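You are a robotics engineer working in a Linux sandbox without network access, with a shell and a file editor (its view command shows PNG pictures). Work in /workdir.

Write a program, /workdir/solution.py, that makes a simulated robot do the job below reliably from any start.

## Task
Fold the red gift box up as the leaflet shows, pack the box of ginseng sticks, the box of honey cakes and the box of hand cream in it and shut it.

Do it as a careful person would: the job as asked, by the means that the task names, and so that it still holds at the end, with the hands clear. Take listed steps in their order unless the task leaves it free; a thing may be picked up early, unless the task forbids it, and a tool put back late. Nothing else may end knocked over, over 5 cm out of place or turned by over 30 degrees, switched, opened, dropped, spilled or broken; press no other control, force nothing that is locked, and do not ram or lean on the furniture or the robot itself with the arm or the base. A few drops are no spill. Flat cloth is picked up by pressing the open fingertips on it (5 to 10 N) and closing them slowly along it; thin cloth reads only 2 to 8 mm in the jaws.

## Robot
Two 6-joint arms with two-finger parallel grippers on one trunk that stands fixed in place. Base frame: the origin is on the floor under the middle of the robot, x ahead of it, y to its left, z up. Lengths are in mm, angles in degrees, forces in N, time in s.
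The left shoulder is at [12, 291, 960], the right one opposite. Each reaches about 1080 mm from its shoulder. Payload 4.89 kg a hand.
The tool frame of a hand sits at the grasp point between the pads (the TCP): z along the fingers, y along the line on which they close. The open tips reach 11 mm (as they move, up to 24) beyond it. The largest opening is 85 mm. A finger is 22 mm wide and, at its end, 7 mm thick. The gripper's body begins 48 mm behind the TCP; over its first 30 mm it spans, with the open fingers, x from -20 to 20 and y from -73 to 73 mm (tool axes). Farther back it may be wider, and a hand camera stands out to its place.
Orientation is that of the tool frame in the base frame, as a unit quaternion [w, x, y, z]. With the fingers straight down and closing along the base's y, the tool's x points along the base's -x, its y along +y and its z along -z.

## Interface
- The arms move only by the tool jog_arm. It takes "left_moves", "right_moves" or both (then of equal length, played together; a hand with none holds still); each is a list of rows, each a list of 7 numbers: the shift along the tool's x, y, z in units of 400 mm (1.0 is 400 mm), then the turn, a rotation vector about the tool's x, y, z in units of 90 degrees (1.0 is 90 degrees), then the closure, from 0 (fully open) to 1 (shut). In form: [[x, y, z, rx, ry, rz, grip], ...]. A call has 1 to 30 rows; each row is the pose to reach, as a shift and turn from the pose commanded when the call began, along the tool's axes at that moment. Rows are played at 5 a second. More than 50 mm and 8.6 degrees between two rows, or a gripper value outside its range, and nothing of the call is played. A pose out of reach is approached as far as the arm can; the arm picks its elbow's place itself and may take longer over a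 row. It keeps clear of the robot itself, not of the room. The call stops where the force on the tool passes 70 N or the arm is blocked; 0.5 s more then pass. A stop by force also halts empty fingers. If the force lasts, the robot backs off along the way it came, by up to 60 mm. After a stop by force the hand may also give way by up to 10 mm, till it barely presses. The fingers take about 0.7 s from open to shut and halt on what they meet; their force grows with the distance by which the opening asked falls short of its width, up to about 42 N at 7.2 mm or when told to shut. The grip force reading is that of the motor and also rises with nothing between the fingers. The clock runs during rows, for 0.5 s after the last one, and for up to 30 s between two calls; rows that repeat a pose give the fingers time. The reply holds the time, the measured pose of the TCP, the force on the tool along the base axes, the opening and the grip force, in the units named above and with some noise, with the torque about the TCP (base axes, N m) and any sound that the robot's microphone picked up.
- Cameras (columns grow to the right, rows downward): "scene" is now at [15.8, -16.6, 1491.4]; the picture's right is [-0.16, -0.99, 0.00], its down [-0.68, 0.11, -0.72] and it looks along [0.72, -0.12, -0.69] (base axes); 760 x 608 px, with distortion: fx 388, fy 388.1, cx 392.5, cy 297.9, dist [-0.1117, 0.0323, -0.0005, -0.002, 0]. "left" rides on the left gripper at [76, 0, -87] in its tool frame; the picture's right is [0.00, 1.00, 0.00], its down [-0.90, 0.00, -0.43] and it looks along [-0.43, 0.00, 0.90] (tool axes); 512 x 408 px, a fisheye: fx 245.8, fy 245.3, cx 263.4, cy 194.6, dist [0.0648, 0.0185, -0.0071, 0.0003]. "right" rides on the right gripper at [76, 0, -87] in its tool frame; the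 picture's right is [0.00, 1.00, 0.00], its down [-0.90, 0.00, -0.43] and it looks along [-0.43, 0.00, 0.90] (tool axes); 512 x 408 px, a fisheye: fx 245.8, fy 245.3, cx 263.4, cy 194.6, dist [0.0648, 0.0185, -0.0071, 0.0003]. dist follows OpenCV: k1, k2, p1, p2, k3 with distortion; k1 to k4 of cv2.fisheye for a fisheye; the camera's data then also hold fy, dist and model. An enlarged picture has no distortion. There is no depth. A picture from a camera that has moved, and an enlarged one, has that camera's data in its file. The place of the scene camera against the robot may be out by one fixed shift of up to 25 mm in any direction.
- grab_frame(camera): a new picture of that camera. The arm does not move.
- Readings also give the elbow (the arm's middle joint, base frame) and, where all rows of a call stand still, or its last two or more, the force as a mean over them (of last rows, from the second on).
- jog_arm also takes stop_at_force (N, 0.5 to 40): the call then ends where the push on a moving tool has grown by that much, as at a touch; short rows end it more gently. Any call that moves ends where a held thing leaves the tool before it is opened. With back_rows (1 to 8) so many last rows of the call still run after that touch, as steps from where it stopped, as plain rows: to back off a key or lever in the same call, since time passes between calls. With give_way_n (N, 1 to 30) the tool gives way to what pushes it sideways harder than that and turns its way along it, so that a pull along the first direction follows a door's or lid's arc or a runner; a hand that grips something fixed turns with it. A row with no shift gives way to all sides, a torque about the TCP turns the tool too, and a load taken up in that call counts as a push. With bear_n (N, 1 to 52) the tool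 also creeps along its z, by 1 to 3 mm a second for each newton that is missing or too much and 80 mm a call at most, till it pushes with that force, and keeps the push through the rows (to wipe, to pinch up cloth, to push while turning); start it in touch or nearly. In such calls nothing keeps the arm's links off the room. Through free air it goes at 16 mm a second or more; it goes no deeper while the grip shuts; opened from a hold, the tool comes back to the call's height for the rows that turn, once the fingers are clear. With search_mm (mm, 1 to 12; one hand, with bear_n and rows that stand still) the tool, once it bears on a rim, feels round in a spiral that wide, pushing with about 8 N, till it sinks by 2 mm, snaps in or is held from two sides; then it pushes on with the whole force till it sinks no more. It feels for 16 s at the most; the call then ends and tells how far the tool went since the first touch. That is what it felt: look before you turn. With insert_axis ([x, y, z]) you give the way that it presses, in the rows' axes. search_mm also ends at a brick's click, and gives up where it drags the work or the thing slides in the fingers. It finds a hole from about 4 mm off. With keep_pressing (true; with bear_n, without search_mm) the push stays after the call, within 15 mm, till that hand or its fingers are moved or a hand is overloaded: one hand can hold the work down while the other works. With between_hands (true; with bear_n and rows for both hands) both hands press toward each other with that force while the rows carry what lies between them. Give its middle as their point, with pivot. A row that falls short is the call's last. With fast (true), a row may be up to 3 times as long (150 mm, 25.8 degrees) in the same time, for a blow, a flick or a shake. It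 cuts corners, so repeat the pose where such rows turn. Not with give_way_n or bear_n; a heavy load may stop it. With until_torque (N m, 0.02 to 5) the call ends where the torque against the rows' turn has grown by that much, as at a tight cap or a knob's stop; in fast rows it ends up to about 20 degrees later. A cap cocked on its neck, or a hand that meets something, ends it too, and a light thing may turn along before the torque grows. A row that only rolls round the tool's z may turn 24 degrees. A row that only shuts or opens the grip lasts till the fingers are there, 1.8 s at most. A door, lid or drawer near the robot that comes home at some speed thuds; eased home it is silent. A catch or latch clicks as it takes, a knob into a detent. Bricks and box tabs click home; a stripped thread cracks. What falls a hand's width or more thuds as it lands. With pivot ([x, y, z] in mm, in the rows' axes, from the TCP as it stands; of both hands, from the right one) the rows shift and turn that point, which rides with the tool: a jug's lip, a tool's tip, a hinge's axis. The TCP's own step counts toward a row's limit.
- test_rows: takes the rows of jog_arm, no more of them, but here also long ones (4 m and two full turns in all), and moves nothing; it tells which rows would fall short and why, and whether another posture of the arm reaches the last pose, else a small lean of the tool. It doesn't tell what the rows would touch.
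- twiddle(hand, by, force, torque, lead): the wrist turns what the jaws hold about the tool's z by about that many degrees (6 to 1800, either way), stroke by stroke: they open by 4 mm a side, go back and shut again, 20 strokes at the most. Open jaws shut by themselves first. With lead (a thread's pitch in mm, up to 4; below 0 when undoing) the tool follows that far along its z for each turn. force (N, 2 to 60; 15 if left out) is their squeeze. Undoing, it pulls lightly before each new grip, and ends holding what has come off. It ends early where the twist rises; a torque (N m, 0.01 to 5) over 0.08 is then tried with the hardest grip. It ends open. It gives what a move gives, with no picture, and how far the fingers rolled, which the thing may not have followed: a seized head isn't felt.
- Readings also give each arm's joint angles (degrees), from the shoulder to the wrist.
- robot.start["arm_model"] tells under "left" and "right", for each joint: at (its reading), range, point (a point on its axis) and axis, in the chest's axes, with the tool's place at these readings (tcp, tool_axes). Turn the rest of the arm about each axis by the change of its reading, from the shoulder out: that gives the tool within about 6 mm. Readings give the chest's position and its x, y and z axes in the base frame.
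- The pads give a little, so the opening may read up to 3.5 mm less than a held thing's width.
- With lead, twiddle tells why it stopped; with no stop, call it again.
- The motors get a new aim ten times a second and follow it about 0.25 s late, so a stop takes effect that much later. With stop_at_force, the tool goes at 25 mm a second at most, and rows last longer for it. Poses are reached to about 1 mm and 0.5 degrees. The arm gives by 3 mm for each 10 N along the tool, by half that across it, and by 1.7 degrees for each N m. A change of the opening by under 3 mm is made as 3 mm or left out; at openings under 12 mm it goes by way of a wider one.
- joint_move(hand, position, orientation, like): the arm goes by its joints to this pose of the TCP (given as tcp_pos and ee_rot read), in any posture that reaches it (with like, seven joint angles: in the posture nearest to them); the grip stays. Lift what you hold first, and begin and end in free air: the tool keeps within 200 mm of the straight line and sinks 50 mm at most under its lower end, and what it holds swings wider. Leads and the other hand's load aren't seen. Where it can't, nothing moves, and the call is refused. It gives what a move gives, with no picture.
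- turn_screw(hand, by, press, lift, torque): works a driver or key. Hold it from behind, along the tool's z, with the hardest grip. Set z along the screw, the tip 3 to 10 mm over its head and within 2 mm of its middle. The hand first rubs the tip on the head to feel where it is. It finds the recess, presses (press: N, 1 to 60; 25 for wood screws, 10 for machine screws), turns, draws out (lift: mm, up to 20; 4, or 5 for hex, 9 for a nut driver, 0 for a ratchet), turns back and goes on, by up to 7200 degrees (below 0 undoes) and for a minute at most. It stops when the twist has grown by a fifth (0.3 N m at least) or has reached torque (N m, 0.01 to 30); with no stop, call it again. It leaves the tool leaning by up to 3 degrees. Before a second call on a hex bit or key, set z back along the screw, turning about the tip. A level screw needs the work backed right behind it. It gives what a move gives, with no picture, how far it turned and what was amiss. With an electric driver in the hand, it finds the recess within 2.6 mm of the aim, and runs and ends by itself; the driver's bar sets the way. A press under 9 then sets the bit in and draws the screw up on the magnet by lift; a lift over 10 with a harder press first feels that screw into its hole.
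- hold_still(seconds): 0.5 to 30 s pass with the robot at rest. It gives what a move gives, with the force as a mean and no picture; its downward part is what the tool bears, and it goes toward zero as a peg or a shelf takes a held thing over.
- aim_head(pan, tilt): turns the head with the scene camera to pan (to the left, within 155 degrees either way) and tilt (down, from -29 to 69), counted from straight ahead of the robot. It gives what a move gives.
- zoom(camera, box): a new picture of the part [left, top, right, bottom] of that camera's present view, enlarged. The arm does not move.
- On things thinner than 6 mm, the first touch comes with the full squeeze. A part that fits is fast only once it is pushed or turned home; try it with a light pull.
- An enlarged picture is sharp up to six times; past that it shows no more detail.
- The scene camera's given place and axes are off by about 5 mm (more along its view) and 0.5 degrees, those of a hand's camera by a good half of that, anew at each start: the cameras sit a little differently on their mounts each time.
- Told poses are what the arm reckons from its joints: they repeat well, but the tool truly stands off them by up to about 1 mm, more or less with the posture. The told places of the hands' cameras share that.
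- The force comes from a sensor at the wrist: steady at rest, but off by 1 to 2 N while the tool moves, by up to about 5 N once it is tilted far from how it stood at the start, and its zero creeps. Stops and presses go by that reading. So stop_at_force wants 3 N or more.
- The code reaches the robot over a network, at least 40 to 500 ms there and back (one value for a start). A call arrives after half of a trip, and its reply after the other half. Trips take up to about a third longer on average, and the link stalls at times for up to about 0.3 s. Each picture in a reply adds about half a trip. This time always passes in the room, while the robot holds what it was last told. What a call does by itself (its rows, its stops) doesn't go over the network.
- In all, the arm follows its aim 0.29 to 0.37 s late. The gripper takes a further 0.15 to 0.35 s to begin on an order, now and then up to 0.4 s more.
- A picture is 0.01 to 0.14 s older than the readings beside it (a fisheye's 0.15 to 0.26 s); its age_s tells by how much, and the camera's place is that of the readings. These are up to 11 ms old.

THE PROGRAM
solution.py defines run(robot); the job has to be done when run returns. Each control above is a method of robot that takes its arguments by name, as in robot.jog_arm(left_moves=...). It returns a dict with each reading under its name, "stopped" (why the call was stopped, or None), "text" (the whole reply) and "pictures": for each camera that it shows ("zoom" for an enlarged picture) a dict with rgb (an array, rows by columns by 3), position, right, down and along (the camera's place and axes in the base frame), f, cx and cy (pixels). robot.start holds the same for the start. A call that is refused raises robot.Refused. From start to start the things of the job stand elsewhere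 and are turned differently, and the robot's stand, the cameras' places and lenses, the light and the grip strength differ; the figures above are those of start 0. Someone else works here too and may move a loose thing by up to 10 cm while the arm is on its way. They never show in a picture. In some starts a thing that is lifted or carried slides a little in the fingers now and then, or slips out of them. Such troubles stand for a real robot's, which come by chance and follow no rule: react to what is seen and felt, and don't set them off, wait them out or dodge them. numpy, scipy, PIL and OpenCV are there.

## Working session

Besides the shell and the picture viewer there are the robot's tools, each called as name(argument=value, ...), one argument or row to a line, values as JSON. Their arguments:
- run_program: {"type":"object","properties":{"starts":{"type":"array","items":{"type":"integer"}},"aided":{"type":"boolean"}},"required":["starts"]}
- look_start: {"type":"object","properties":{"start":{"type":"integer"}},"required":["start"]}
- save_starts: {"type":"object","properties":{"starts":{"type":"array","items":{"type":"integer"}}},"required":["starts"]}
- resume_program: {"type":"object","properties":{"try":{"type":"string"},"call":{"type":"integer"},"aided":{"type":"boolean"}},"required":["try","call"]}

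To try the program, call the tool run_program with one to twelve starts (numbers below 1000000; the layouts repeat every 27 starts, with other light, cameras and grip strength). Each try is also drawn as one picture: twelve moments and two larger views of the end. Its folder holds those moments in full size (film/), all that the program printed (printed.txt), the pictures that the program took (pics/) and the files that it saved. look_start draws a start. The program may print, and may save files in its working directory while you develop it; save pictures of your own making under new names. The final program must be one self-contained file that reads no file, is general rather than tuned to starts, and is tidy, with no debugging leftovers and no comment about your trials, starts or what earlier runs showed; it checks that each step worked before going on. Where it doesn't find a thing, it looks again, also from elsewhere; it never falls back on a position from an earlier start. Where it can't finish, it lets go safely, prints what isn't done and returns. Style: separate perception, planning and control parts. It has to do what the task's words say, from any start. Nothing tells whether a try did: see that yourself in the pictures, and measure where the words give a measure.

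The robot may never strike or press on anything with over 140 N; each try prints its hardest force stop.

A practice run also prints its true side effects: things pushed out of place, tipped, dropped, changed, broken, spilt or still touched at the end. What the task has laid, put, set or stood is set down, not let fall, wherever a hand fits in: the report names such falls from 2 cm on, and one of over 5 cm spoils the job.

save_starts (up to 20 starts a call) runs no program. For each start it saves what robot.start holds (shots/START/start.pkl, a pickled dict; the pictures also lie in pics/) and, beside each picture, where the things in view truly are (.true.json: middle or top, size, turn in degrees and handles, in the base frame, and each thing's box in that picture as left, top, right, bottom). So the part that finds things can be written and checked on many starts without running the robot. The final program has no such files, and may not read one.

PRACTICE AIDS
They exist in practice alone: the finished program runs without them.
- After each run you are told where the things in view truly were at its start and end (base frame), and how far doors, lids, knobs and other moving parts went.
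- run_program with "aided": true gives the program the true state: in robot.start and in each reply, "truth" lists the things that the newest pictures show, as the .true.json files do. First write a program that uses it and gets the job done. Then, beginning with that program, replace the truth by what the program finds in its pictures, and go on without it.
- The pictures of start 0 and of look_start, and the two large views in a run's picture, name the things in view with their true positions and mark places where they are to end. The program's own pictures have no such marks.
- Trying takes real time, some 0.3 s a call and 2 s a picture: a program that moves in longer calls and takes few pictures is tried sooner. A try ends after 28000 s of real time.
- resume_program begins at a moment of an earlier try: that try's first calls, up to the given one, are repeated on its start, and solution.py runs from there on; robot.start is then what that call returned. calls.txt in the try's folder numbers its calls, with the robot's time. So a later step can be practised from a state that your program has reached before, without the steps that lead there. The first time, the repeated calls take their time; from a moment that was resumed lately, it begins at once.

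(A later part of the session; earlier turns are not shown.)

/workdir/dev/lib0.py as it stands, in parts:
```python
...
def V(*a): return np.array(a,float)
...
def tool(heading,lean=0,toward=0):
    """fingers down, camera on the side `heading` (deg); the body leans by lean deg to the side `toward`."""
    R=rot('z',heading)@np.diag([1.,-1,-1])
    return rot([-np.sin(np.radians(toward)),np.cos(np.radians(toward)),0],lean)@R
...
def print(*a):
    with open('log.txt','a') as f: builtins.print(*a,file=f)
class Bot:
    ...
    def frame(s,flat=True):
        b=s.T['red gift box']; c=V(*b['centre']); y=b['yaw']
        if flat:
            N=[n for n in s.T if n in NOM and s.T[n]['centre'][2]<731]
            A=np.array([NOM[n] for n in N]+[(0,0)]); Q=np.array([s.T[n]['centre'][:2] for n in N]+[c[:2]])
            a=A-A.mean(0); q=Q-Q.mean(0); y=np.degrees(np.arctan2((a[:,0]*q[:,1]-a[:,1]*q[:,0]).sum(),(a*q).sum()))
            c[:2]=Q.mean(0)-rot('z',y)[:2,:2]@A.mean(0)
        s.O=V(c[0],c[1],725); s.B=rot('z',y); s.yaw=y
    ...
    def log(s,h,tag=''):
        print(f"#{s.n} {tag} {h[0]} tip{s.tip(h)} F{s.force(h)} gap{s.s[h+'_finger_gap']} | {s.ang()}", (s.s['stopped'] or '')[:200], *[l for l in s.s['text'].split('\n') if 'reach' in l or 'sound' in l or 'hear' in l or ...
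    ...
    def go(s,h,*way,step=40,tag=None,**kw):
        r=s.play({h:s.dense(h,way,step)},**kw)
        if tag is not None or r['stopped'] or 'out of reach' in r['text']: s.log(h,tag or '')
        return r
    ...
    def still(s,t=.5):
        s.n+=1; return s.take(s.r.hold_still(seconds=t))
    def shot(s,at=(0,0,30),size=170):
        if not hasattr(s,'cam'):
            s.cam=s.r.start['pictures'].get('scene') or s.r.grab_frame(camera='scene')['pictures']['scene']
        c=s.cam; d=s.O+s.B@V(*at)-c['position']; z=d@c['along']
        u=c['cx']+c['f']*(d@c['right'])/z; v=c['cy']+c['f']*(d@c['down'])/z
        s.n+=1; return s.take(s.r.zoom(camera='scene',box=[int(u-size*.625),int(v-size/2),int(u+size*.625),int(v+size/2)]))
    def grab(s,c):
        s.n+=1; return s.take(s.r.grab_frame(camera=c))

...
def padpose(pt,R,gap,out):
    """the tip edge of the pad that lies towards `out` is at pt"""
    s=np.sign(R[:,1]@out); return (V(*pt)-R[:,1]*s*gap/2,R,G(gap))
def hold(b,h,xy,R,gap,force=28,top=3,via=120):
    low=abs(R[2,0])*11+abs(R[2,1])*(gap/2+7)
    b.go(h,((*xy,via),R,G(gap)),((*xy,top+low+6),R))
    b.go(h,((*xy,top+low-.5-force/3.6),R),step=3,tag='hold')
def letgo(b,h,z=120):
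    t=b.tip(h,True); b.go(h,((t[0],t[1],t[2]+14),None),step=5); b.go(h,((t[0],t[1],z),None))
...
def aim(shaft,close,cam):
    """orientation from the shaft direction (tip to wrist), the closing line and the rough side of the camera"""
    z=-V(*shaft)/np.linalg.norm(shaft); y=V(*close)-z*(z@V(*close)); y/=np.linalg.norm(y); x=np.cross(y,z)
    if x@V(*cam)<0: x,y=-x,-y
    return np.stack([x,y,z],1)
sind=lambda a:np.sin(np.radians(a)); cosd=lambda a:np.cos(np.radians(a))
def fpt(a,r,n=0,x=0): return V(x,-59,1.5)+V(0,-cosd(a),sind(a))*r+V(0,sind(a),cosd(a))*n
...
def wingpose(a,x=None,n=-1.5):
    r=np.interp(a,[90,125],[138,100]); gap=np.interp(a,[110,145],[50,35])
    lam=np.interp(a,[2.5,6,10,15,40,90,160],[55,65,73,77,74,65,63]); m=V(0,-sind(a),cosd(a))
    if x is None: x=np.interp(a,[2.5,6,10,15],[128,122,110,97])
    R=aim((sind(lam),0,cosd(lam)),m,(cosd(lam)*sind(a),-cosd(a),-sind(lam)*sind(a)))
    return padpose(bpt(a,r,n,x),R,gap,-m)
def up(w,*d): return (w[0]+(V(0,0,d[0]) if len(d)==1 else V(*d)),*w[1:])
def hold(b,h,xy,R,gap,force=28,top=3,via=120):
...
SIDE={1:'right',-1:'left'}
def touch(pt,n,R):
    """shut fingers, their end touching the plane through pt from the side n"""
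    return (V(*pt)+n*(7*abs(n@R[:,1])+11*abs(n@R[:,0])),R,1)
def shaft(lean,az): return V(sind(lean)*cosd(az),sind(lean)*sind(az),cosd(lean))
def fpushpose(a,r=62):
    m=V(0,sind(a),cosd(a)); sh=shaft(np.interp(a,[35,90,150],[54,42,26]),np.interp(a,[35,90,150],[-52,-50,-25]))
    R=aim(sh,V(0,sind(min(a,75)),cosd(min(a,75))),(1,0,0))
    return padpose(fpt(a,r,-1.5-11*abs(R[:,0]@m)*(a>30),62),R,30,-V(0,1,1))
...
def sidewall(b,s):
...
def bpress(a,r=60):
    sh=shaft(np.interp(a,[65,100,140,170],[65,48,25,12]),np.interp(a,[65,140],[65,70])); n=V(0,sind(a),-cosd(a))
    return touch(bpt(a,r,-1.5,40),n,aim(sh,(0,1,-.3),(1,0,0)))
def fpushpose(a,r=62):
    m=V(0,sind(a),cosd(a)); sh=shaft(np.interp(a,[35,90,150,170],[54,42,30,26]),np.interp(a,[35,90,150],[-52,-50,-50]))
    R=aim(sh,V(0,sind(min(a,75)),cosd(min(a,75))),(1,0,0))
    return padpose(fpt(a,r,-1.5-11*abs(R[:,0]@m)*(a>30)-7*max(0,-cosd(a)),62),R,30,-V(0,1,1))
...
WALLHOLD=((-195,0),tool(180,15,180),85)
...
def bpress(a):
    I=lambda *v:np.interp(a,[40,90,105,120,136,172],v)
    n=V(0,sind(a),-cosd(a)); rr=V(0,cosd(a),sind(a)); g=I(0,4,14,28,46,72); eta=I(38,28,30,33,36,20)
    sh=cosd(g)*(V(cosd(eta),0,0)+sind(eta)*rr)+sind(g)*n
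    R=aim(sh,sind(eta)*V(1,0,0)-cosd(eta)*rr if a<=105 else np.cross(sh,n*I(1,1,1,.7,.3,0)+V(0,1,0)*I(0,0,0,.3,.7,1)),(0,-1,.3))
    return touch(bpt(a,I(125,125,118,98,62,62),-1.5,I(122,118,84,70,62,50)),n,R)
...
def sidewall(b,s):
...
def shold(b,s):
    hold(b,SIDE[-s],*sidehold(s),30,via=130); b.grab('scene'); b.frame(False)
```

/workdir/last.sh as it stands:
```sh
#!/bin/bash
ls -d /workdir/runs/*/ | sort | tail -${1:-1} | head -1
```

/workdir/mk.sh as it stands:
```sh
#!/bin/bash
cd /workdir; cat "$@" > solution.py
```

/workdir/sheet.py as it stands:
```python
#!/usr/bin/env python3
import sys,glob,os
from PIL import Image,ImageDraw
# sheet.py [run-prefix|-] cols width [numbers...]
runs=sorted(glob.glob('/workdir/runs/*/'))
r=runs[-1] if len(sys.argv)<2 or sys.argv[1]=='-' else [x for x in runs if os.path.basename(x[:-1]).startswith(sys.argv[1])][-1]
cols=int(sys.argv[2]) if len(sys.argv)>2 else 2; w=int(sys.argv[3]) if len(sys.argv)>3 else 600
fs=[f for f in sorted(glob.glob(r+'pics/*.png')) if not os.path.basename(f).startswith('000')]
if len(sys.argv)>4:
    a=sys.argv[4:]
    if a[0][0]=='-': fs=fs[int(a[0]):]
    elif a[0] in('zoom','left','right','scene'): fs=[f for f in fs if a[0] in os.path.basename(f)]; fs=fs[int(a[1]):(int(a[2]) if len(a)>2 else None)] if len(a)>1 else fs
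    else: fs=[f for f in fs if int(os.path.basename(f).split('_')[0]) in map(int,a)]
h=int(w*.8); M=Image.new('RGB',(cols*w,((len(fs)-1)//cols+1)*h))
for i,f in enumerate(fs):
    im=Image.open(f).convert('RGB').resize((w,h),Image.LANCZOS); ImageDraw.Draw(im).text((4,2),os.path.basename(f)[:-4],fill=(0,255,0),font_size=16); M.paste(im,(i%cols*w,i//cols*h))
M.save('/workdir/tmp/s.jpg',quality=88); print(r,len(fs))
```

```bash
cd /workdir; cut -c1-190 $(./last.sh)/log.txt | head -32; ./sheet.py - 3 520 zoom
```

```text
#10 hold l tip[ -20.5 -112.2    2.1] F[-0.4 -0.2 13.1] gap60.8 | B=-1 F=6 box[-0. -3.  8.] y0 t6 
#11 under r tip[117.  196.1  26.2] F[-1.2 -0.6  2.6] gap51.2 | B=-1 F=6 box[-0. -3.  8.] y0 t6 
#19 hold l tip[-3.   1.2  8. ] F[-7.   0.4 18.8] gap85.2 | B=4 F=11 L=1 rw=8 box[-0. -3.  1.] y0 t0 
#21 a20 r tip[ 91.7 180.5  69.1] F[-0.7  0.6 -2. ] gap51.6 | B=14 F=11 L=7 rw=15 box[-0. -3.  1.] y1 t0 
#22 a44 r tip[ 91.8 142.7 112.6] F[-0.6  2.3 -1.1] gap51.6 | B=38 F=11 L=8 rw=16 box[-0. -3.  1.] y1 t0 
#23 a88 r tip[ 96.   41.7 140.1] F[-0.1  1.3 -0.6] gap51.6 | B=83 F=11 L=7 rw=6 box[ 1. -3.  1.] y1 t0 
#24 a34 r tip[ 90.1 160.9  96.5] F[-2.6 -0.3  1.2] gap51.2 | B=37 F=11 L=1 rw=5 box[ 1. -3.  1.] y1 t0 
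#25 off r tip[180.  160.9 116.3] F[-2.8 -0.4  0.4] gap51.2 | B=32 F=11 L=1 rw=4 box[ 1. -3.  1.] y1 t0 
#31 hold l tip[-195.1    0.4    4.9] F[ 1.5 -3.5 26.5] gap85.6 | rw=4 box[-0. -3.  2.] y1 t0 
#33 behind r tip[120.6 174.5  53. ] F[-1.2 -0.8 -0.5] gap0.0 | B=32 rw=4 box[0. 0. 2.] y0 t0 
#34 a100 r tip[ 94.3  52.3 121.8] F[-0.4  0.7  0.8] gap0.0 | B=97 li=1 lt=-1 L=4 rw=6 box[0. 0. 2.] y0 t0 
#35 a136 r tip[60.4 23.4 53. ] F[0.1 0.4 2.1] gap0.0 | B=133 li=1 lt=-1 L=2 rw=4 box[0. 0. 1.] y0 t0 
#36 a160 r tip[56.1 10.7 39.2] F[10.5  8.4 21.2] gap0.0 | B=146 lbe=-19 li=1 lt=-1 L=1 rbe=-19 rw=4 box[-0.1 -2.   1. ] y-1 t0 
#37 a174 r tip[53.6  5.1 26.4] F[14.   6.8 28.7] gap0.0 | B=159 lbe=-60 li=1 lt=-1 L=1 rbe=-60 rw=4 box[-0.1 -2.   1. ] y-1 t0 
#39 a136 r tip[60.4 23.2 52.3] F[-0.8 -0.7 -0.5] gap0.0 | B=132 lbe=-36 li=1 lt=-1 L=1 rbe=-36 rw=4 box[-0.1 -2.   2. ] y-1 t0 
#40 a100 r tip[ 94.1  51.6 121.9] F[-2.1 -0.6 -0.3] gap0.0 | B=97 lbe=-36 li=1 lt=-1 L=1 rbe=-36 rw=4 box[-0.1 -2.   2. ] y-1 t0 
#41 a76 r tip[117.8 102.1 119.1] F[-1.5 -0.8  0.1] gap0.0 | B=93 lbe=-36 li=1 lt=-1 L=1 rbe=-36 rw=4 box[-0.1 -2.   2. ] y-1 t0 
#42 off r tip[207.8 102.6 149.6] F[-2.  -0.8  0.3] gap0.0 | B=93 lbe=-36 li=1 lt=-1 rbe=-36 rw=4 box[-0.1 -2.   2. ] y-1 t0 
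#44 under r tip[  55.3 -112.    20.7] F[-2.5 -1.3  0.3] gap30.0 | B=92 F=17 lbe=-36 li=1 lt=-1 box[0. 1. 2.] y1 t0 
#45 f52 r tip[ 60.3 -86.1  59.6] F[-1.9 -0.4 -0.5] gap30.0 | F=23 lbe=-36 li=4 lo=4 lt=4 box[-3.   2.1 35. ] y1 t13 
#46 f96 r tip[ 62.3 -42.7  70.8] F[ 0.3 -5.1  0.4] gap30.4 | F=52 lbe=-36 lfe=-1 li=3 lo=7 lt=4 rbe=-36 box[-2.7 17.  34. ] y4 t14 
#47 f150 r tip[66.   6.6 45.4] F[17.2 -5.   7.7] gap30.4 | B=91 F=65 lbe=-36 lfe=-4 li=2 lo=6 lt=2 rbe=-36 rfe=1 box[-3.2 47.1 22. ] y12 t9 
#48 f174 r tip[60.8 17.  17.5] F[-0.9 -3.5  0.5] gap30.0 | B=90 F=67 lbe=-36 lfe=-2 li=1 lo=2 lt=-1 rbe=-36 rfe=1 box[-4.  55.1  5. ] y14 t2 
#51 off r tip[211.7 -66.2 158.1] F[-2.4 -0.3  0.8] gap30.0 | B=90 F=36 lbe=-36 lfe=-1 L=1 rfe=1 box[-4.1 54.1  2. ] y14 t0 
#54 ear60 r tip[119.5 -31.7  15.9] F[-1.9  0.2 -0.1] gap0.0 | lbe=-36 lfe=-1 li=1 rbe=-36 rfe=-2 rw=4 box[0. 0. 2.] y0 t0 
#55 ear130 r tip[ 79.1 -23.5  16.4] F[-0.9 -0.8  0. ] gap0.0 | F=22 lbe=-36 lfe=-1 li=1 rbe=-36 rfe=-2 box[0. 0. 2.] y0 t0 
#56 ear172 r tip[ 59.7 -39.9  16. ] F[-1.  -0.2 -0.4] gap0.0 | B=90 F=22 lbe=-36 lfe=-1 li=1 rbe=-36 rfe=-2 box[0. 0. 2.] y0 t0 
#58 off r tip[202.5 -26.3  86. ] F[-1.7 -0.6 -0.6] gap0.0 | lbe=-36 lfe=-1 li=1 rfe=-2 rw=4 box[0. 0. 2.] y0 t0 
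#60 ear60 r tip[119.9  34.4  16.2] F[-1.5 -0.4  0.1] gap0.0 | B=91 lbe=-36 lfe=-1 rbe=-39 rw=4 box[-1.4 -9.   2. ] y-2 t0 
#61 ear130 r tip[79.4 26.9 16.5] F[-1.6 -0.1  0. ] gap0.0 | B=87 lbe=-36 lfe=1 li=1 rbe=-39 rw=3 box[-1.1 -8.   2. ] y-2 t0 
#62 ear172 r tip[60.3 42.7 15.2] F[-0.8 -2.8  0.7] gap0.0 | B=80 lbe=-36 lfe=1 li=1 L=-1 rbe=-35 rw=3 box[-0.6 -6.1  2. ] y-1 t0 
#64 off r tip[202.6  29.   86. ] F[-1.5 -0.4 -0.2] gap0.0 | lbe=-36 lfe=1 li=1 rbe=-35 rw=3 box[-0.6 -6.1  2. ] y-1 t0 
/workdir/runs/026_start0/ 5
```

View /workdir/tmp/s.jpg

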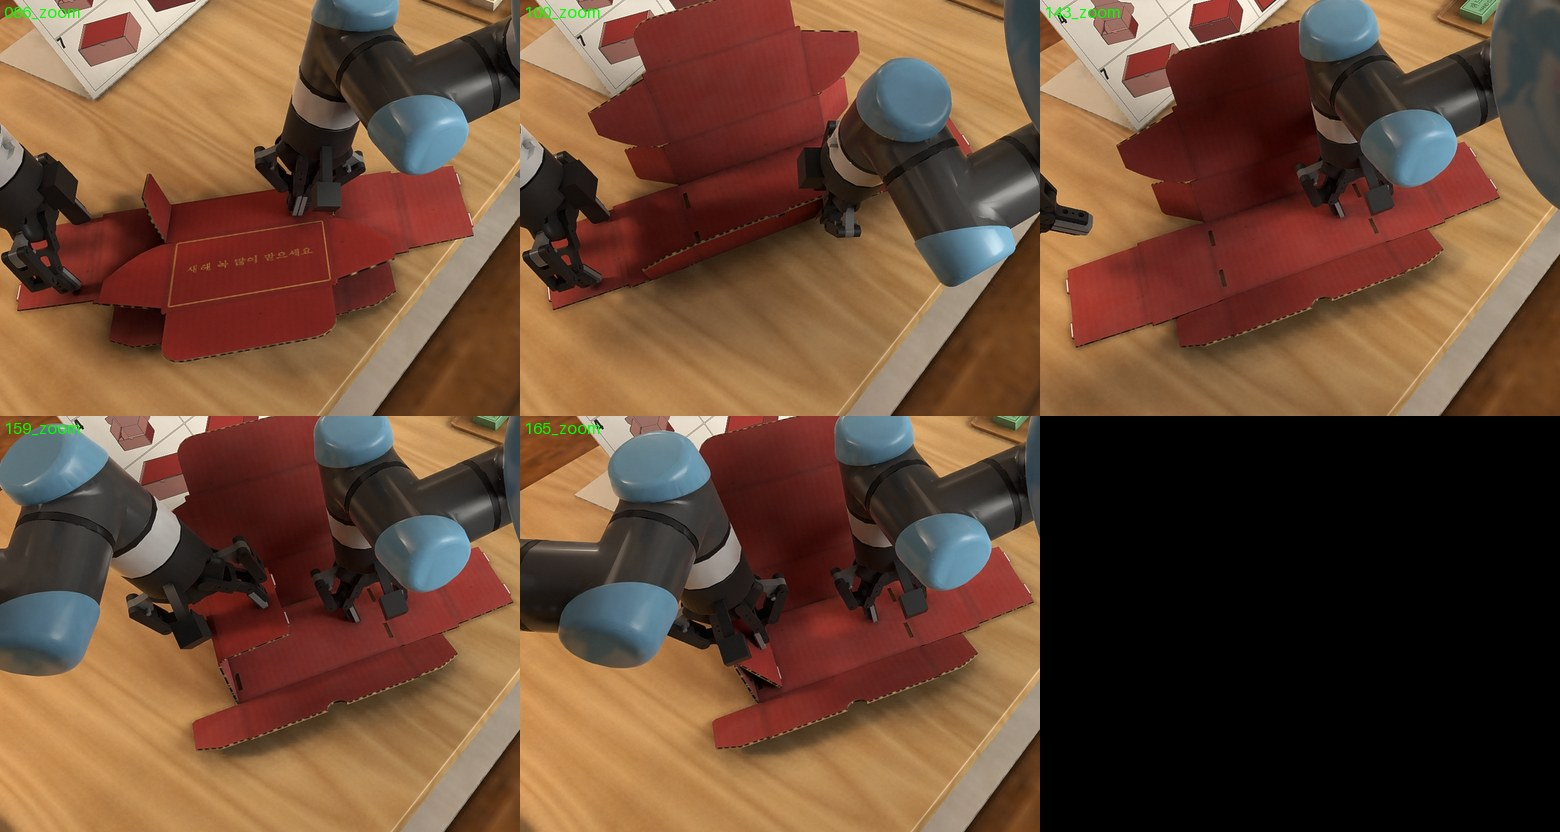

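```bash
cd /workdir; sed -n 66,69p runs/026_start0/calls.txt; tail -13 runs/026_start0/log.txt | cut -c1-170
cat >> dev/lib0.py <<'EOF'
FHOLD=((-50,35),tool(-90,11,-90),70)
EOF
cat > dev/e7.py <<'EOF'
def run(robot):
    b=Bot(robot); b.grab('scene'); b.frame(False)
    letgo(b,'left',130); b.go('left',((-195,-10,130),tool(-90,11,-90))); b.go('left',((-50,5,130),None),((-50,35,60),None)); hold(b,'left',*FHOLD,28,via=60)
    b.grab('scene'); b.frame(False)
    w=fpushpose(8); w0=up(w,18,-24,0); b.go('right',((230,-20,160),tool(-60,30,-20)),up(w0,60,0,120),up(w0,20),w0,w,step=30,tag='under')
    for a0,a1 in((12,52),(56,96)): b.go('right',*[fpushpose(k) for k in np.linspace(a0,a1,12)],tag=f'f{a1}')
    for top,wait in((145,0),(145,10),(156,0),(156,0),(156,10),(163,0),(170,0),(177,0)):
        b.go('right',*[fpushpose(k) for k in np.linspace(76,top,18)],tag=f'f{top}')
        if wait: b.still(wait); b.log('right','wait')
        b.go('right',*[fpushpose(k) for k in np.linspace(top-4,66,16)],tag='back')
    b.shot((0,0,50),200)
EOF
./mk.sh dev/lib0.py dev/e7.py
```

```text
66 136.3 s jog_arm
67 139.0 s jog_arm
68 140.6 s jog_arm
69 140.9 s grab_frame
#91 lift l tip[-216.4   -1.    63.7] F[-1.1 -0.6  0.1] gap36.0 | B=90 F=22 lbe=-38 li=16 lo=11 lt=8 rbe=-35 rfe=-1 rw=3 box[ 0.7 -1.2  1. ] y1 t0 
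#92 ramp l tip[-200.   -1.   56.] F[-1.4 -0.2  0.4] gap36.0 | B=90 F=22 lbe=-38 li=17 lo=13 lt=9 rbe=-35 rfe=-1 rw=3 box[ 0.7 -1.2  1. ] y1 t0 
#93 up45 l tip[-175.3   -0.9  103.6] F[-0.8 -0.5 -0.2] gap36.0 | B=90 F=22 lbe=-38 li=16 lo=36 lt=8 rbe=-35 rfe=-1 rw=3 box[ 0.7 -1.2  1. ] y1 t0 
#94 up100 l tip[-61.   -0.7 133.9] F[-2.1 -0.1  0.4] gap36.0 | B=89 li=20 lo=87 lt=12 rbe=-35 rfe=-1 rw=3 box[ 0.7 -1.2  1. ] y1 t0 
#96 free l tip[-231.6   -1.1  131.9] F[-0.2 -0.   0.1] gap36.0 | B=82 F=22 li=8 lo=40 lt=1 rbe=-35 rfe=-1 rw=3 box[ 0.7 -1.2  1. ] y1 t0 
#97 behind l tip[-229.5    2.8   50.8] F[-0.5 -0.1  0.7] gap70.0 | B=82 F=22 lbe=-38 li=8 lo=40 lt=1 rbe=-35 rfe=-1 rw=3 box[ 0.7 -1.2  1. ] y1 t0 
#98 up l tip[-117.3    3.   104.8] F[-1.9  0.4  0.4] gap70.0 | B=82 F=22 lbe=-44 li=18 lo=85 lt=11 rbe=-35 rfe=-1 rw=3 box[ 0.7 -1.2  2. ] y1 t0 
#99 flat l tip[-71.7   1.9  73.8] F[-4.1 -0.8  3.8] gap64.0 | B=81 lbe=-44 lfe=-2 li=23 lo=86 lt=68 rbe=-35 rfe=-1 box[ 0.7 -1.2  2. ] y1 t0 
#101 down-30 l tip[-73.1   1.2  48.6] F[-3.7 -0.4  3.5] gap57.6 | B=81 lbe=-44 lfe=-1 li=21 lo=86 lt=97 rbe=-35 rfe=-1 box[ 0.7 -1.2  2. ] y1 t0 
#102 down-51 l tip[-81.    0.7  35.6] F[-2.2 -0.4  1.7] gap42.8 | B=81 F=22 lbe=-42 lfe=-1 li=18 lo=84 lt=121 rbe=-35 rfe=-1 box[ 0.7 -1.2  2. ] y1 t0 stopped in row 7 (l
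#103 down-72 l tip[-85.7   0.   25.9] F[-0.9  1.3  1.8] gap26.4 | B=82 F=22 lbe=-43 lfe=-1 li=18 lo=83 lt=142 rbe=-35 rfe=-1 rw=3 box[ 6.1 -0.5  1. ] y1 t0 
#104 down-90 l tip[-89.9   0.1  26.6] F[ 6.3 -0.3  8. ] gap26.0 | B=81 F=22 lbe=-43 lfe=-1 li=19 lo=83 lt=141 rbe=-35 rfe=-1 ro=1 box[ 1.9 -0.5  2. ] y0 t0 
105
```

resume_program(
  try="026_start0",
  call=67,
  aided=true,
)

```text
start 0: the program ran to its end; ended at 263 s after 34 calls; force stops 0; side effects: gift box is still touched; gift box front is still touched; picture: runs/027_start0/film.png
truly, at the start (base frame, mm): red gift box middle [716.0, -73.0, 726.0], turned -13.0 degrees; box of ginseng sticks middle [931.0, -406.0, 737.0], turned -40.0 degrees; red gift box inside top [717.0, -69.0, 728.0], turned -13.0 degrees; box of honey cakes middle [991.0, -335.0, 737.0], turned -40.0 degrees; box of hand cream middle [1050.0, -265.0, 737.0], turned -40.0 degrees; red gift box front wall middle [695.0, -167.0, 726.0], turned to 0.0 degrees (shut 90.0, open 0.0); red gift box left back ear middle [620.0, 47.0, 726.0], turned to 0.0 degrees (shut 90.0, open 0.0); red gift box left lid wing middle [647.0, 139.0, 726.0], turned to 0.0 degrees (shut 90.0, open 0.0); red gift box left front ear middle [577.0, -138.0, 726.0], turned to -0.0 degrees (shut 90.0, open 0.0); red gift box left wall top middle [544.0, -33.0, 726.0], turned to 0.0 degrees (shut 90.0, open 0.0); red gift box left inner wall middle [505.0, -24.0, 726.0], turned to 0.0 degrees (shut 90.0, open 0.0); red gift box left outer wall middle [584.0, -43.0, 726.0], turned to -0.0 degrees (shut 90.0, open 0.0); red gift box right front ear middle [813.0, -193.0, 726.0], turned to -0.0 degrees (shut 90.0, open 0.0);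 red gift box back wall middle [738.0, 21.0, 726.0], turned to -0.0 degrees (shut 90.0, open 0.0); red gift box lid middle [760.0, 113.0, 726.0], turned to -0.0 degrees (shut 90.0, open 0.0); red gift box tuck flap middle [780.0, 202.0, 726.0], turned to -0.0 degrees (shut 90.0, open 0.0)
truly, at the end (base frame, mm): red gift box middle [584.0, 57.0, 727.0], turned -85.0 degrees; red gift box inside top [588.0, 57.0, 728.0], turned -85.0 degrees; box of honey cakes middle [991.0, -335.0, 737.0], turned -40.0 degrees; box of hand cream middle [1050.0, -265.0, 737.0], turned -40.0 degrees; red gift box back wall middle [648.0, 63.0, 764.0], turned to 83.5 degrees (shut 90.0, open 0.0); red gift box right front ear middle [514.0, -66.0, 760.0], turned to -37.9 degrees (shut 90.0, open 0.0); red gift box left back ear middle [652.0, 180.0, 760.0], turned to -36.4 degrees (shut 90.0, open 0.0); red gift box front wall middle [519.0, 51.0, 764.0], turned to 79.4 degrees (shut 90.0, open 0.0); red gift box left outer wall middle [572.0, 192.0, 727.0], turned to 0.1 degrees (shut 90.0, open 0.0); red gift box left wall top middle [568.0, 233.0, 727.0], turned to -0.5 degrees (shut 90.0, open 0.0); red gift box left front ear middle [492.0, 164.0, 760.0], turned to -40.2 degrees (shut 90.0, open 0.0); red gift box lid middle [659.0, 64.0, 858.0], turned to 0.4 degrees (shut 90.0, open 0.0); red gift box left lid wing middle [648.0, 178.0, 858.0], turned to 0.0 degrees (shut 90.0, open 0.0); red gift box right outer wall middle [597.0, -79.0, 727.0], turned to 0.4 degrees (shut 90.0, open 0.0); red gift box left inner wall middle [565.0, 273.0, 727.0], turned to 0.4 degrees (shut 90.0, open 0.0); red gift box right wall top middle [600.0, -119.0, 727.0], turned to -0.3 degrees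 (shut 90.0, open 0.0)
truly, parts that move: red gift box front wall turns from 90 (shut) to 0 (open) degrees: 0 at the start, 0 to 161.2 on the way, 79.4 at the end; red gift box left back ear turns from 90 (shut) to 0 (open) degrees: 0 at the start, -73.3 to 0.1 on the way, -36.4 at the end; red gift box left lid wing turns from 90 (shut) to 0 (open) degrees: 0 at the start, 0 to 0 on the way, 0 at the end; red gift box left front ear turns from 90 (shut) to 0 (open) degrees: -0 at the start, -76.5 to -0 on the way, -40.2 at the end; red gift box left wall top turns from 90 (shut) to 0 (open) degrees: 0 at the start, -0.7 to 0 on the way, -0.5 at the end; red gift box left inner wall turns from 90 (shut) to 0 (open) degrees: 0 at the start, 0 to 0.8 on the way, 0.4 at the end; red gift box left outer wall turns from 90 (shut) to 0 (open) degrees: -0 at the start, -0 to 0.2 on the way, 0.1 at the end; red gift box right front ear turns from 90 (shut) to 0 (open) degrees: -0 at the start, -76.5 to -0 on the way, -37.9 at the end
```

```bash
cd /workdir; cut -c1-170 $(./last.sh)/log.txt
```

```text
#10 hold l tip[-50.   35.4   3.4] F[-0.9 -0.7 26. ] gap72.4 | B=84 F=12 lbe=-36 lt=-1 L=1 rbe=-36 rw=4 box[0. 0. 1.] y0 t0 
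#12 under r tip[  57.  -112.2   20.4] F[-2.2 -1.6  0.6] gap30.8 | B=84 F=17 lbe=-36 li=1 lt=-1 L=1 box[0. 0. 1.] y0 t0 
#13 f52 r tip[ 62.7 -87.1  59.4] F[-2.  -2.5 -2.1] gap31.2 | B=84 F=51 lbe=-36 lt=-1 L=1 box[0. 0. 1.] y0 t0 
#14 f96 r tip[ 63.7 -43.1  71.6] F[-2.8 -3.4 -0.5] gap31.2 | B=84 F=93 lbe=-36 lt=-1 L=1 rw=3 box[0. 0. 1.] y1 t0 
#15 f145 r tip[62.4  0.8 50. ] F[-0.9 -8.3  5.5] gap31.6 | B=84 F=140 lbe=-36 lfe=-9 lt=-1 L=1 rbe=-36 rfe=-9 rw=3 box[ 1. -0.  1.] y1 t0 
#16 back r tip[ 63.9 -73.6  67.1] F[-2.3  0.6  0.8] gap30.8 | B=84 F=72 lbe=-36 lfe=-1 lt=-1 L=1 rfe=-1 box[ 1. -0.  1.] y1 t0 
#17 f145 r tip[62.8  1.1 49.2] F[-2.  -6.7  5.6] gap31.6 | B=84 F=140 lbe=-36 lfe=-9 lt=-1 L=1 rbe=-36 rfe=-9 rw=3 box[ 1. -0.  1.] y1 t0 
#18 wait r tip[62.8  1.6 48.9] F[-1.8 -5.5  5.2] gap31.2 | B=84 F=141 lbe=-36 lfe=-11 lt=-1 L=1 rbe=-36 rfe=-11 rw=3 box[1. 1. 1.] y1 t0 
#19 back r tip[ 63.8 -73.2  66.3] F[-2.2  0.2  0.7] gap30.8 | B=84 F=84 lbe=-36 lfe=-1 lt=-1 L=1 rfe=-1 box[1. 1. 1.] y1 t0 
#20 f156 r tip[62.3  6.4 43. ] F[ -1.5 -11.1  13.8] gap31.6 | B=84 F=147 lbe=-36 lfe=-27 lt=-1 L=1 rbe=-36 rfe=-27 rw=3 box[1. 1. 1.] y1 t0 
#21 back r tip[ 63.5 -73.5  66.9] F[-2.2  0.   0.9] gap30.8 | B=84 F=84 lbe=-36 lfe=-12 lt=-1 L=1 rfe=-12 box[1. 1. 1.] y1 t0 
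#22 f156 r tip[62.4  6.7 42.2] F[-1.4 -9.1 12.1] gap31.6 | B=84 F=148 lbe=-36 lfe=-31 lt=-1 L=1 rbe=-36 rfe=-31 rw=3 box[1. 1. 1.] y1 t0 
#23 back r tip[ 63.6 -73.4  66.8] F[-2.3  0.2  1. ] gap30.8 | B=84 F=84 lbe=-36 lfe=-14 lt=-1 L=1 rfe=-14 box[1. 1. 1.] y1 t0 
#24 f156 r tip[62.8  6.9 41.7] F[-1.8 -9.8 12.2] gap31.6 | B=84 F=149 lbe=-36 lfe=-32 lt=-1 L=1 rbe=-36 rfe=-32 rw=3 box[1. 1. 1.] y1 t0 
#25 wait r tip[62.4  8.5 39.7] F[ 0.2 -6.6  7.9] gap31.2 | B=84 F=151 lbe=-36 lfe=-44 lt=-1 L=1 rbe=-36 rfe=-44 rw=3 box[1. 1. 1.] y1 t0 
#26 back r tip[ 64.1 -73.3  67. ] F[-2.5 -0.3  0.9] gap30.8 | B=84 F=84 lbe=-36 lfe=-23 lt=-1 L=1 rfe=-23 box[1. 1. 1.] y1 t0 
#27 f163 r tip[62.4 11.1 34.5] F[-1.9 -6.9 11. ] gap31.2 | B=84 F=157 lbe=-36 lfe=-60 lt=-1 L=1 rbe=-36 rfe=-60 rw=3 box[1. 1. 1.] y1 t0 
#28 back r tip[ 63.4 -73.5  67. ] F[-2.5  0.1  1.2] gap30.8 | B=84 F=84 lbe=-36 lfe=-31 lt=-1 L=1 rfe=-31 box[1. 1. 1.] y1 t0 
#29 f170 r tip[61.9 13.  30.2] F[ -1.8 -10.2  17.3] gap31.6 | B=84 F=161 lbe=-36 lfe=-76 lt=-1 L=1 rbe=-36 rfe=-76 rw=3 box[1. 1. 1.] y1 t0 
#30 back r tip[ 63.6 -73.1  66.6] F[-1.9 -0.1  1. ] gap30.8 | B=84 F=84 lbe=-36 lfe=-37 lt=-1 L=1 rfe=-37 box[1. 1. 1.] y1 t0 
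#31 f177 r tip[61.5 14.8 17.5] F[-3.2 -8.4  7.2] gap32.8 | B=84 F=160 lbe=-36 lfe=-75 rbe=-36 rfe=-75 rw=3 box[3.1 6.9 1. ] y5 t0 
#32 back r tip[ 64.5 -71.5  68.7] F[-0.8  5.5  5.3] gap30.8 | B=84 F=79 lbe=-36 lfe=-40 rfe=-38 box[3.1 5.9 2. ] y4 t0 
```

```bash
cd /workdir
sed -n 76,80p runs/027_start0/calls.txt
cat >> dev/lib0.py <<'EOF'
def fpushpose(a,r=62,gap=30):
    m=V(0,sind(a),cosd(a)); sh=shaft(np.interp(a,[35,90,150,170],[54,42,30,28]),np.interp(a,[35,90,150],[-52,-50,-52]))
    R=aim(sh,V(0,sind(min(a,75)),cosd(min(a,75))),(1,0,0))
    return padpose(fpt(a,r,-1.5-11*abs(R[:,0]@m)*(a>30),62),R,gap,-V(0,1,1))
EOF
cat > dev/e7.py <<'EOF'
def run(robot):
    b=Bot(robot); b.grab('scene'); b.frame(False)
    w=fpushpose(8); w0=up(w,18,-24,0); b.go('right',((230,-20,160),tool(-60,30,-20)),up(w0,60,0,120),up(w0,20),w0,w,step=30,tag='under')
    b.go('right',*[fpushpose(k) for k in np.linspace(12,52,12)])
    lo=48
    for top,wait in((112,0),(112,3),(112,10),(112,30),(134,0),(134,2),(134,5),(134,20),(143,10)):
        b.go('right',*[fpushpose(k) for k in np.linspace(lo+5,top,12)],tag=f'f{top}')
        if wait: b.still(wait); b.log('right',f'wait{wait}')
        lo=48 if top<120 else 66
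        b.go('right',*[fpushpose(k,gap=np.interp(k,[80,110],[55,30])) for k in np.linspace(top-4,lo,12)],tag='back')
    b.still(30); b.log('right','later')
    b.shot((0,0,50),200)
EOF
./mk.sh dev/lib0.py dev/e7.py
```

```text
76 155.3 s jog_arm
77 156.4 s jog_arm
78 156.7 s grab_frame
79 163.2 s jog_arm
80 166.5 s jog_arm
```

resume_program(
  try="027_start0",
  call=78,
  aided=true,
)

```text
start 0: the program ran to its end; ended at 344 s after 30 calls; force stops 0; side effects: gift box is still touched; picture: runs/028_start0/film.png
truly, at the start (base frame, mm): red gift box middle [716.0, -73.0, 726.0], turned -13.0 degrees; box of ginseng sticks middle [931.0, -406.0, 737.0], turned -40.0 degrees; red gift box inside top [717.0, -69.0, 728.0], turned -13.0 degrees; box of honey cakes middle [991.0, -335.0, 737.0], turned -40.0 degrees; box of hand cream middle [1050.0, -265.0, 737.0], turned -40.0 degrees; red gift box front wall middle [695.0, -167.0, 726.0], turned to 0.0 degrees (shut 90.0, open 0.0); red gift box left back ear middle [620.0, 47.0, 726.0], turned to 0.0 degrees (shut 90.0, open 0.0); red gift box left lid wing middle [647.0, 139.0, 726.0], turned to 0.0 degrees (shut 90.0, open 0.0); red gift box left front ear middle [577.0, -138.0, 726.0], turned to -0.0 degrees (shut 90.0, open 0.0); red gift box left wall top middle [544.0, -33.0, 726.0], turned to 0.0 degrees (shut 90.0, open 0.0); red gift box left inner wall middle [505.0, -24.0, 726.0], turned to 0.0 degrees (shut 90.0, open 0.0); red gift box left outer wall middle [584.0, -43.0, 726.0], turned to -0.0 degrees (shut 90.0, open 0.0); red gift box right front ear middle [813.0, -193.0, 726.0], turned to -0.0 degrees (shut 90.0, open 0.0); red gift box back wall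 middle [738.0, 21.0, 726.0], turned to -0.0 degrees (shut 90.0, open 0.0); red gift box lid middle [760.0, 113.0, 726.0], turned to -0.0 degrees (shut 90.0, open 0.0); red gift box tuck flap middle [780.0, 202.0, 726.0], turned to -0.0 degrees (shut 90.0, open 0.0)
truly, at the end (base frame, mm): red gift box middle [579.0, 59.0, 726.0], turned -88.0 degrees; red gift box inside top [583.0, 59.0, 728.0], turned -88.0 degrees; box of honey cakes middle [991.0, -335.0, 737.0], turned -40.0 degrees; box of hand cream middle [1050.0, -265.0, 737.0], turned -40.0 degrees; red gift box back wall middle [642.0, 61.0, 764.0], turned to 84.0 degrees (shut 90.0, open 0.0); red gift box right front ear middle [519.0, -65.0, 762.0], turned to -1.1 degrees (shut 90.0, open 0.0); red gift box left back ear middle [654.0, 178.0, 761.0], turned to -36.3 degrees (shut 90.0, open 0.0); red gift box front wall middle [515.0, 57.0, 763.0], turned to 82.3 degrees (shut 90.0, open 0.0); red gift box left outer wall middle [574.0, 195.0, 727.0], turned to 0.1 degrees (shut 90.0, open 0.0); red gift box left front ear middle [511.0, 178.0, 762.0], turned to -1.1 degrees (shut 90.0, open 0.0); red gift box lid middle [651.0, 61.0, 858.0], turned to 0.6 degrees (shut 90.0, open 0.0); red gift box left wall top middle [573.0, 236.0, 727.0], turned to -0.5 degrees (shut 90.0, open 0.0); red gift box right outer wall middle [583.0, -77.0, 727.0], turned to 0.0 degrees (shut 90.0, open 0.0); red gift box left lid wing middle [647.0, 176.0, 858.0], turned to 0.0 degrees (shut 90.0, open 0.0); red gift box right wall top middle [585.0, -118.0, 727.0], turned to -0.0 degrees (shut 90.0, open 0.0); red gift box right lid wing middle [654.0, -54.0, 858.0], turned to 2.9 degrees (shut 90.0, open 0.0)
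truly, parts that move: red gift box front wall turns from 90 (shut) to 0 (open) degrees: 0 at the start, 0 to 138.6 on the way, 82.3 at the end; red gift box left back ear turns from 90 (shut) to 0 (open) degrees: 0 at the start, -36.5 to 0 on the way, -36.3 at the end; red gift box left lid wing turns from 90 (shut) to 0 (open) degrees: 0 at the start, 0 to 0 on the way, 0 at the end; red gift box left front ear turns from 90 (shut) to 0 (open) degrees: -0 at the start, -7.3 to -0 on the way, -1.1 at the end; red gift box left wall top turns from 90 (shut) to 0 (open) degrees: 0 at the start, -0.7 to 0 on the way, -0.5 at the end; red gift box left inner wall turns from 90 (shut) to 0 (open) degrees: 0 at the start, 0 to 0.8 on the way, 0.6 at the end; red gift box left outer wall turns from 90 (shut) to 0 (open) degrees: -0 at the start, -0 to 0.1 on the way, 0.1 at the end; red gift box right front ear turns from 90 (shut) to 0 (open) degrees: -0 at the start, -7.3 to -0 on the way, -1.1 at the end
```

```bash
cd /workdir; sed -e 's/ lbe=.*//' -e 's/tip\[[^]]*\]//' $(./last.sh)/log.txt
```

```text
#2 under r  F[-2.5 -1.2  0.6] gap30.8 | B=84 F=17
#4 f112 r  F[-3.  -3.9  0.9] gap31.2 | B=84 F=109
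#5 back r  F[-2.3 -0.3  0.8] gap54.8 | B=84 F=54
#6 f112 r  F[-2.4 -3.7  0.2] gap30.4 | B=84 F=109
#7 wait3 r  F[-2.1 -3.3  0.3] gap30.4 | B=84 F=109
#8 back r  F[-2.4  0.6  0.5] gap54.8 | B=84 F=62
#9 f112 r  F[-1.9 -3.6 -0.1] gap30.0 | B=84 F=109
#10 wait10 r  F[-2.1 -2.7  0.1] gap30.0 | B=84 F=109
#11 back r  F[-2.4 -0.1  0.9] gap54.0 | B=84 F=64
#12 f112 r  F[-2.8 -3.2  0.8] gap30.4 | B=84 F=109
#13 wait30 r  F[-2.  -3.1  0.8] gap30.4 | B=84 F=108
#14 back r  F[-2.1  0.7  1.5] gap54.4 | B=84 F=64
#15 f134 r  F[-3.2 -3.8  1.8] gap30.8 | B=84 F=131
#16 back r  F[-2.1 -0.6  0.8] gap55.6 | B=84 F=69
#17 f134 r  F[-2.  -3.9  1.3] gap30.8 | B=84 F=131
#18 wait2 r  F[-2.5 -3.4  1.3] gap30.8 | B=84 F=131
#19 back r  F[-2.8 -0.2  0.9] gap55.2 | B=84 F=75
#20 f134 r  F[-1.9 -2.8  1.1] gap30.4 | B=84 F=131
#21 wait5 r  F[-1.4 -2.8  1.5] gap30.4 | B=84 F=131
#22 back r  F[-2.7 -0.1  0.6] gap55.6 | B=84 F=77
#23 f134 r  F[-2.7 -3.2  1.9] gap30.8 | B=84 F=131
#24 wait20 r  F[-1.7 -2.7  2. ] gap30.8 | B=84 F=131
#25 back r  F[-2.  -0.5  0.7] gap55.6 | B=84 F=78
#26 f143 r  F[-4.  -6.2  4.9] gap30.8 | B=84 F=138
#27 wait10 r  F[-3.3 -4.8  4.1] gap30.8 | B=84 F=139
#28 back r  F[-2.1 -0.2  0.1] gap54.8 | B=84 F=82
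#29 later r  F[-2.4 -0.5  0.2] gap54.8 | B=84 F=82
```

```bash
cd /workdir
cat >> dev/lib0.py <<'EOF'
FHOLD=((-50,29),tool(-90),70)
def sweep(b,h,pose,*A,n=12,tag=''):
    for a0,a1 in zip(A,A[1:]): b.go(h,*[pose(k) for k in np.linspace(a0,a1,n+1)[1:]],tag=f'{tag}{a1}')
def wait(b,h,t): b.still(t); b.log(h,'wait')
def backfirst(b):
    w=wingpose(2.5,185); b.go('right',((200,-60,150),None),up(w,100))
    letgo(b,'left',80); hold(b,'left',(-20,-112),tool(-90),60,12,via=80)
    b.go('right',w,wingpose(2.5,132),step=15,tag='under')
    letgo(b,'left',60); hold(b,'left',*FHOLD,28,via=60); b.grab('scene')
    sweep(b,'right',wingpose,2.5,20,72,tag='a'); wait(b,'right',5)
    sweep(b,'right',wingpose,72,30,n=7,tag='a'); b.go('right',up(wingpose(30),90,0,20),tag='off')
def frontwall(b,top=155):
    b.grab('scene'); b.frame(False)
    w=fpushpose(8); w0=up(w,18,-24,0); b.go('right',((230,-20,160),tool(-60,30,-20)),up(w0,60,0,120),up(w0,20),w0,w,step=30,tag='under')
    sweep(b,'right',fpushpose,8,96,top,n=18,tag='f'); wait(b,'right',8)
    P=lambda k:fpushpose(k,gap=np.interp(k,[90,120],[55,30]))
    sweep(b,'right',P,top,78,tag='f'); w=P(78)
    b.go('right',up(w,25,-32,55),up(w,150,0,90),tag='off')
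def backwall(b,top=157):
    letgo(b,'left',130); hold(b,'left',*WALLHOLD,28,via=130); b.grab('scene'); b.frame(False)
    w=bpress(25); b.go('right',((260,100,120),tool(-60,45,10),1),up(w,70,0,25),w,tag='behind')
    sweep(b,'right',bpress,25,100,136,top,tag='a'); wait(b,'right',8); b.shot((0,0,50),200)
    sweep(b,'right',bpress,top,136,100,78,n=9,tag='a')
    b.go('right',up(bpress(78),90,0,30),tag='off')
def earpose(s,t,e,A=88,rho=36,r=14):
    wp=bpt if t>0 else fpt; P=lambda rho,n:wp(A,r,rho*sind(e)+n*cosd(e),s*(95+rho*cosd(e)-n*sind(e)))
    az=np.interp(e,[0,90,130,165],[8,4,-8,-21]); R=aim((s*sind(52)*cosd(az),t*sind(52)*sind(az),cosd(52)),(0,0,1),(0,-1,0))
    return touch(P(rho,-1.5),P(rho,-2.5)-P(rho,-1.5),R)
def ears(b,s,top=154):
    h=SIDE[s]
    for t in (-1,1):
        P=lambda e:earpose(s,t,e); w=up(P(-10),0,t*35,0); b.go(h,up(w,s*70,0,70),up(w,s*30,0,20),w)
        sweep(b,h,P,-20,90,top,n=15,tag='ear'); wait(b,h,6)
        sweep(b,h,P,top,76,tag='ear'); w=P(76); b.go(h,up(w,s*40,0,20),up(w,s*90,0,70),tag='off')
EOF
cat > dev/e7.py <<'EOF'
def run(robot):
    b=Bot(robot); b.grab('scene'); b.frame(); backfirst(b); frontwall(b); print('calls',b.n); backwall(b); print('calls',b.n); b.grab('scene'); b.frame(False); ears(b,1)
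    letgo(b,'left',130); b.go('left',((-220,-30,150),tool(-90))); shold(b,-1); ears(b,-1); b.shot((0,0,50),200); print('calls',b.n)
    sidewall(b,-1); print(b.n)
EOF
./mk.sh dev/lib0.py dev/e7.py
```

```text
(no output)
```

resume_program(
  try="020_start0",
  call=25,
  aided=true,
)

```text
start 0: the program crashed; ended at 153 s after 39 calls; force stops 0; side effects: gift box left inner is still touched; picture: runs/029_start0/film.png
truly, at the start (base frame, mm): red gift box middle [716.0, -73.0, 726.0], turned -13.0 degrees; box of ginseng sticks middle [931.0, -406.0, 737.0], turned -40.0 degrees; red gift box inside top [717.0, -69.0, 728.0], turned -13.0 degrees; box of honey cakes middle [991.0, -335.0, 737.0], turned -40.0 degrees; box of hand cream middle [1050.0, -265.0, 737.0], turned -40.0 degrees; red gift box front wall middle [695.0, -167.0, 726.0], turned to 0.0 degrees (shut 90.0, open 0.0); red gift box left back ear middle [620.0, 47.0, 726.0], turned to 0.0 degrees (shut 90.0, open 0.0); red gift box left lid wing middle [647.0, 139.0, 726.0], turned to 0.0 degrees (shut 90.0, open 0.0); red gift box left front ear middle [577.0, -138.0, 726.0], turned to -0.0 degrees (shut 90.0, open 0.0); red gift box left wall top middle [544.0, -33.0, 726.0], turned to 0.0 degrees (shut 90.0, open 0.0); red gift box left inner wall middle [505.0, -24.0, 726.0], turned to 0.0 degrees (shut 90.0, open 0.0); red gift box left outer wall middle [584.0, -43.0, 726.0], turned to -0.0 degrees (shut 90.0, open 0.0); red gift box right front ear middle [813.0, -193.0, 726.0], turned to -0.0 degrees (shut 90.0, open 0.0); red gift box back wall middle [738.0, 21.0, 726.0], turned to -0.0 degrees (shut 90.0, open 0.0); red gift box lid middle [760.0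, 113.0, 726.0], turned to -0.0 degrees (shut 90.0, open 0.0); red gift box tuck flap middle [780.0, 202.0, 726.0], turned to -0.0 degrees (shut 90.0, open 0.0)
truly, at the end (base frame, mm): red gift box middle [589.0, 61.0, 751.0], turned -88.0 degrees; box of ginseng sticks middle [931.0, -406.0, 737.0], turned -40.0 degrees; red gift box inside top [593.0, 61.0, 750.0], turned -88.0 degrees; box of honey cakes middle [991.0, -335.0, 737.0], turned -40.0 degrees; box of hand cream middle [1050.0, -265.0, 737.0], turned -40.0 degrees; red gift box left inner wall middle [582.0, 278.0, 748.0], turned to 5.6 degrees (shut 90.0, open 0.0); red gift box left wall top middle [583.0, 238.0, 749.0], turned to -6.0 degrees (shut 90.0, open 0.0); red gift box left outer wall middle [585.0, 197.0, 750.0], turned to -1.5 degrees (shut 90.0, open 0.0); red gift box left front ear middle [537.0, 179.0, 811.0], turned to -19.0 degrees (shut 90.0, open 0.0); red gift box right lid wing middle [778.0, -49.0, 742.0], turned to 2.3 degrees (shut 90.0, open 0.0); red gift box left back ear middle [676.0, 185.0, 732.0], turned to 0.2 degrees (shut 90.0, open 0.0); red gift box right back ear middle [683.0, -58.0, 731.0], turned to 0.0 degrees (shut 90.0, open 0.0); red gift box right inner wall middle [595.0, -156.0, 750.0], turned to -0.0 degrees (shut 90.0, open 0.0); red gift box right wall top middle [594.0, -116.0, 750.0], turned to 0.0 degrees (shut 90.0, open 0.0); red gift box right outer wall middle [593.0, -75.0, 750.0], turned to 0.0 degrees (shut 90.0, open 0.0); red gift box left lid wing middle [772.0, 181.0, 742.0], turned to -0.0 degrees (shut 90.0, open 0.0)
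truly, parts that move: red gift box front wall turns from 90 (shut) to 0 (open) degrees: 0 at the start, 0 to 149.7 on the way, 88.4 at the end; red gift box left back ear turns from 90 (shut) to 0 (open) degrees: 0 at the start, 0 to 0.3 on the way, 0.2 at the end; red gift box left lid wing turns from 90 (shut) to 0 (open) degrees: 0 at the start, 0 to 0 on the way, -0 at the end; red gift box left front ear turns from 90 (shut) to 0 (open) degrees: -0 at the start, -38.4 to -0 on the way, -19 at the end; red gift box left wall top turns from 90 (shut) to 0 (open) degrees: 0 at the start, -6 to 0 on the way, -6 at the end; red gift box left inner wall turns from 90 (shut) to 0 (open) degrees: 0 at the start, -0.9 to 5.6 on the way, 5.6 at the end; red gift box left outer wall turns from 90 (shut) to 0 (open) degrees: -0 at the start, -1.5 to 0.6 on the way, -1.5 at the end; red gift box right front ear turns from 90 (shut) to 0 (open) degrees: -0 at the start, -38.4 to -0 on the way, -19 at the end
Traceback (most recent call last):
  File "solution.py", line 346, in run
    b=Bot(robot); b.grab('scene'); b.frame(); backfirst(b); frontwall(b); print('calls',b.n); backwall(b); print('calls',b.n); b.grab('scene'); b.frame(False); ears(b,1)
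                                                                                              ~~~~~~~~^^^
  File "solution.py", line 331, in backwall
    w=bpress(25); b.go('right',((260,100,120),tool(-60,45,10),1),up(w,70,0,25),w,tag='behind')
                  ~~~~^^^^^^^^^^^^^^^^^^^^^^^^^^^^^^^^^^^^^^^^^^^^^^^^^^^^^^^^^^^^^^^^^^^^^^^^
  File "solution.py", line 87, in go
    r=s.play({h:s.dense(h,way,step)},**kw)
  File "solution.py", line 84, in play
    raise RuntimeError('short')
RuntimeError: short
```

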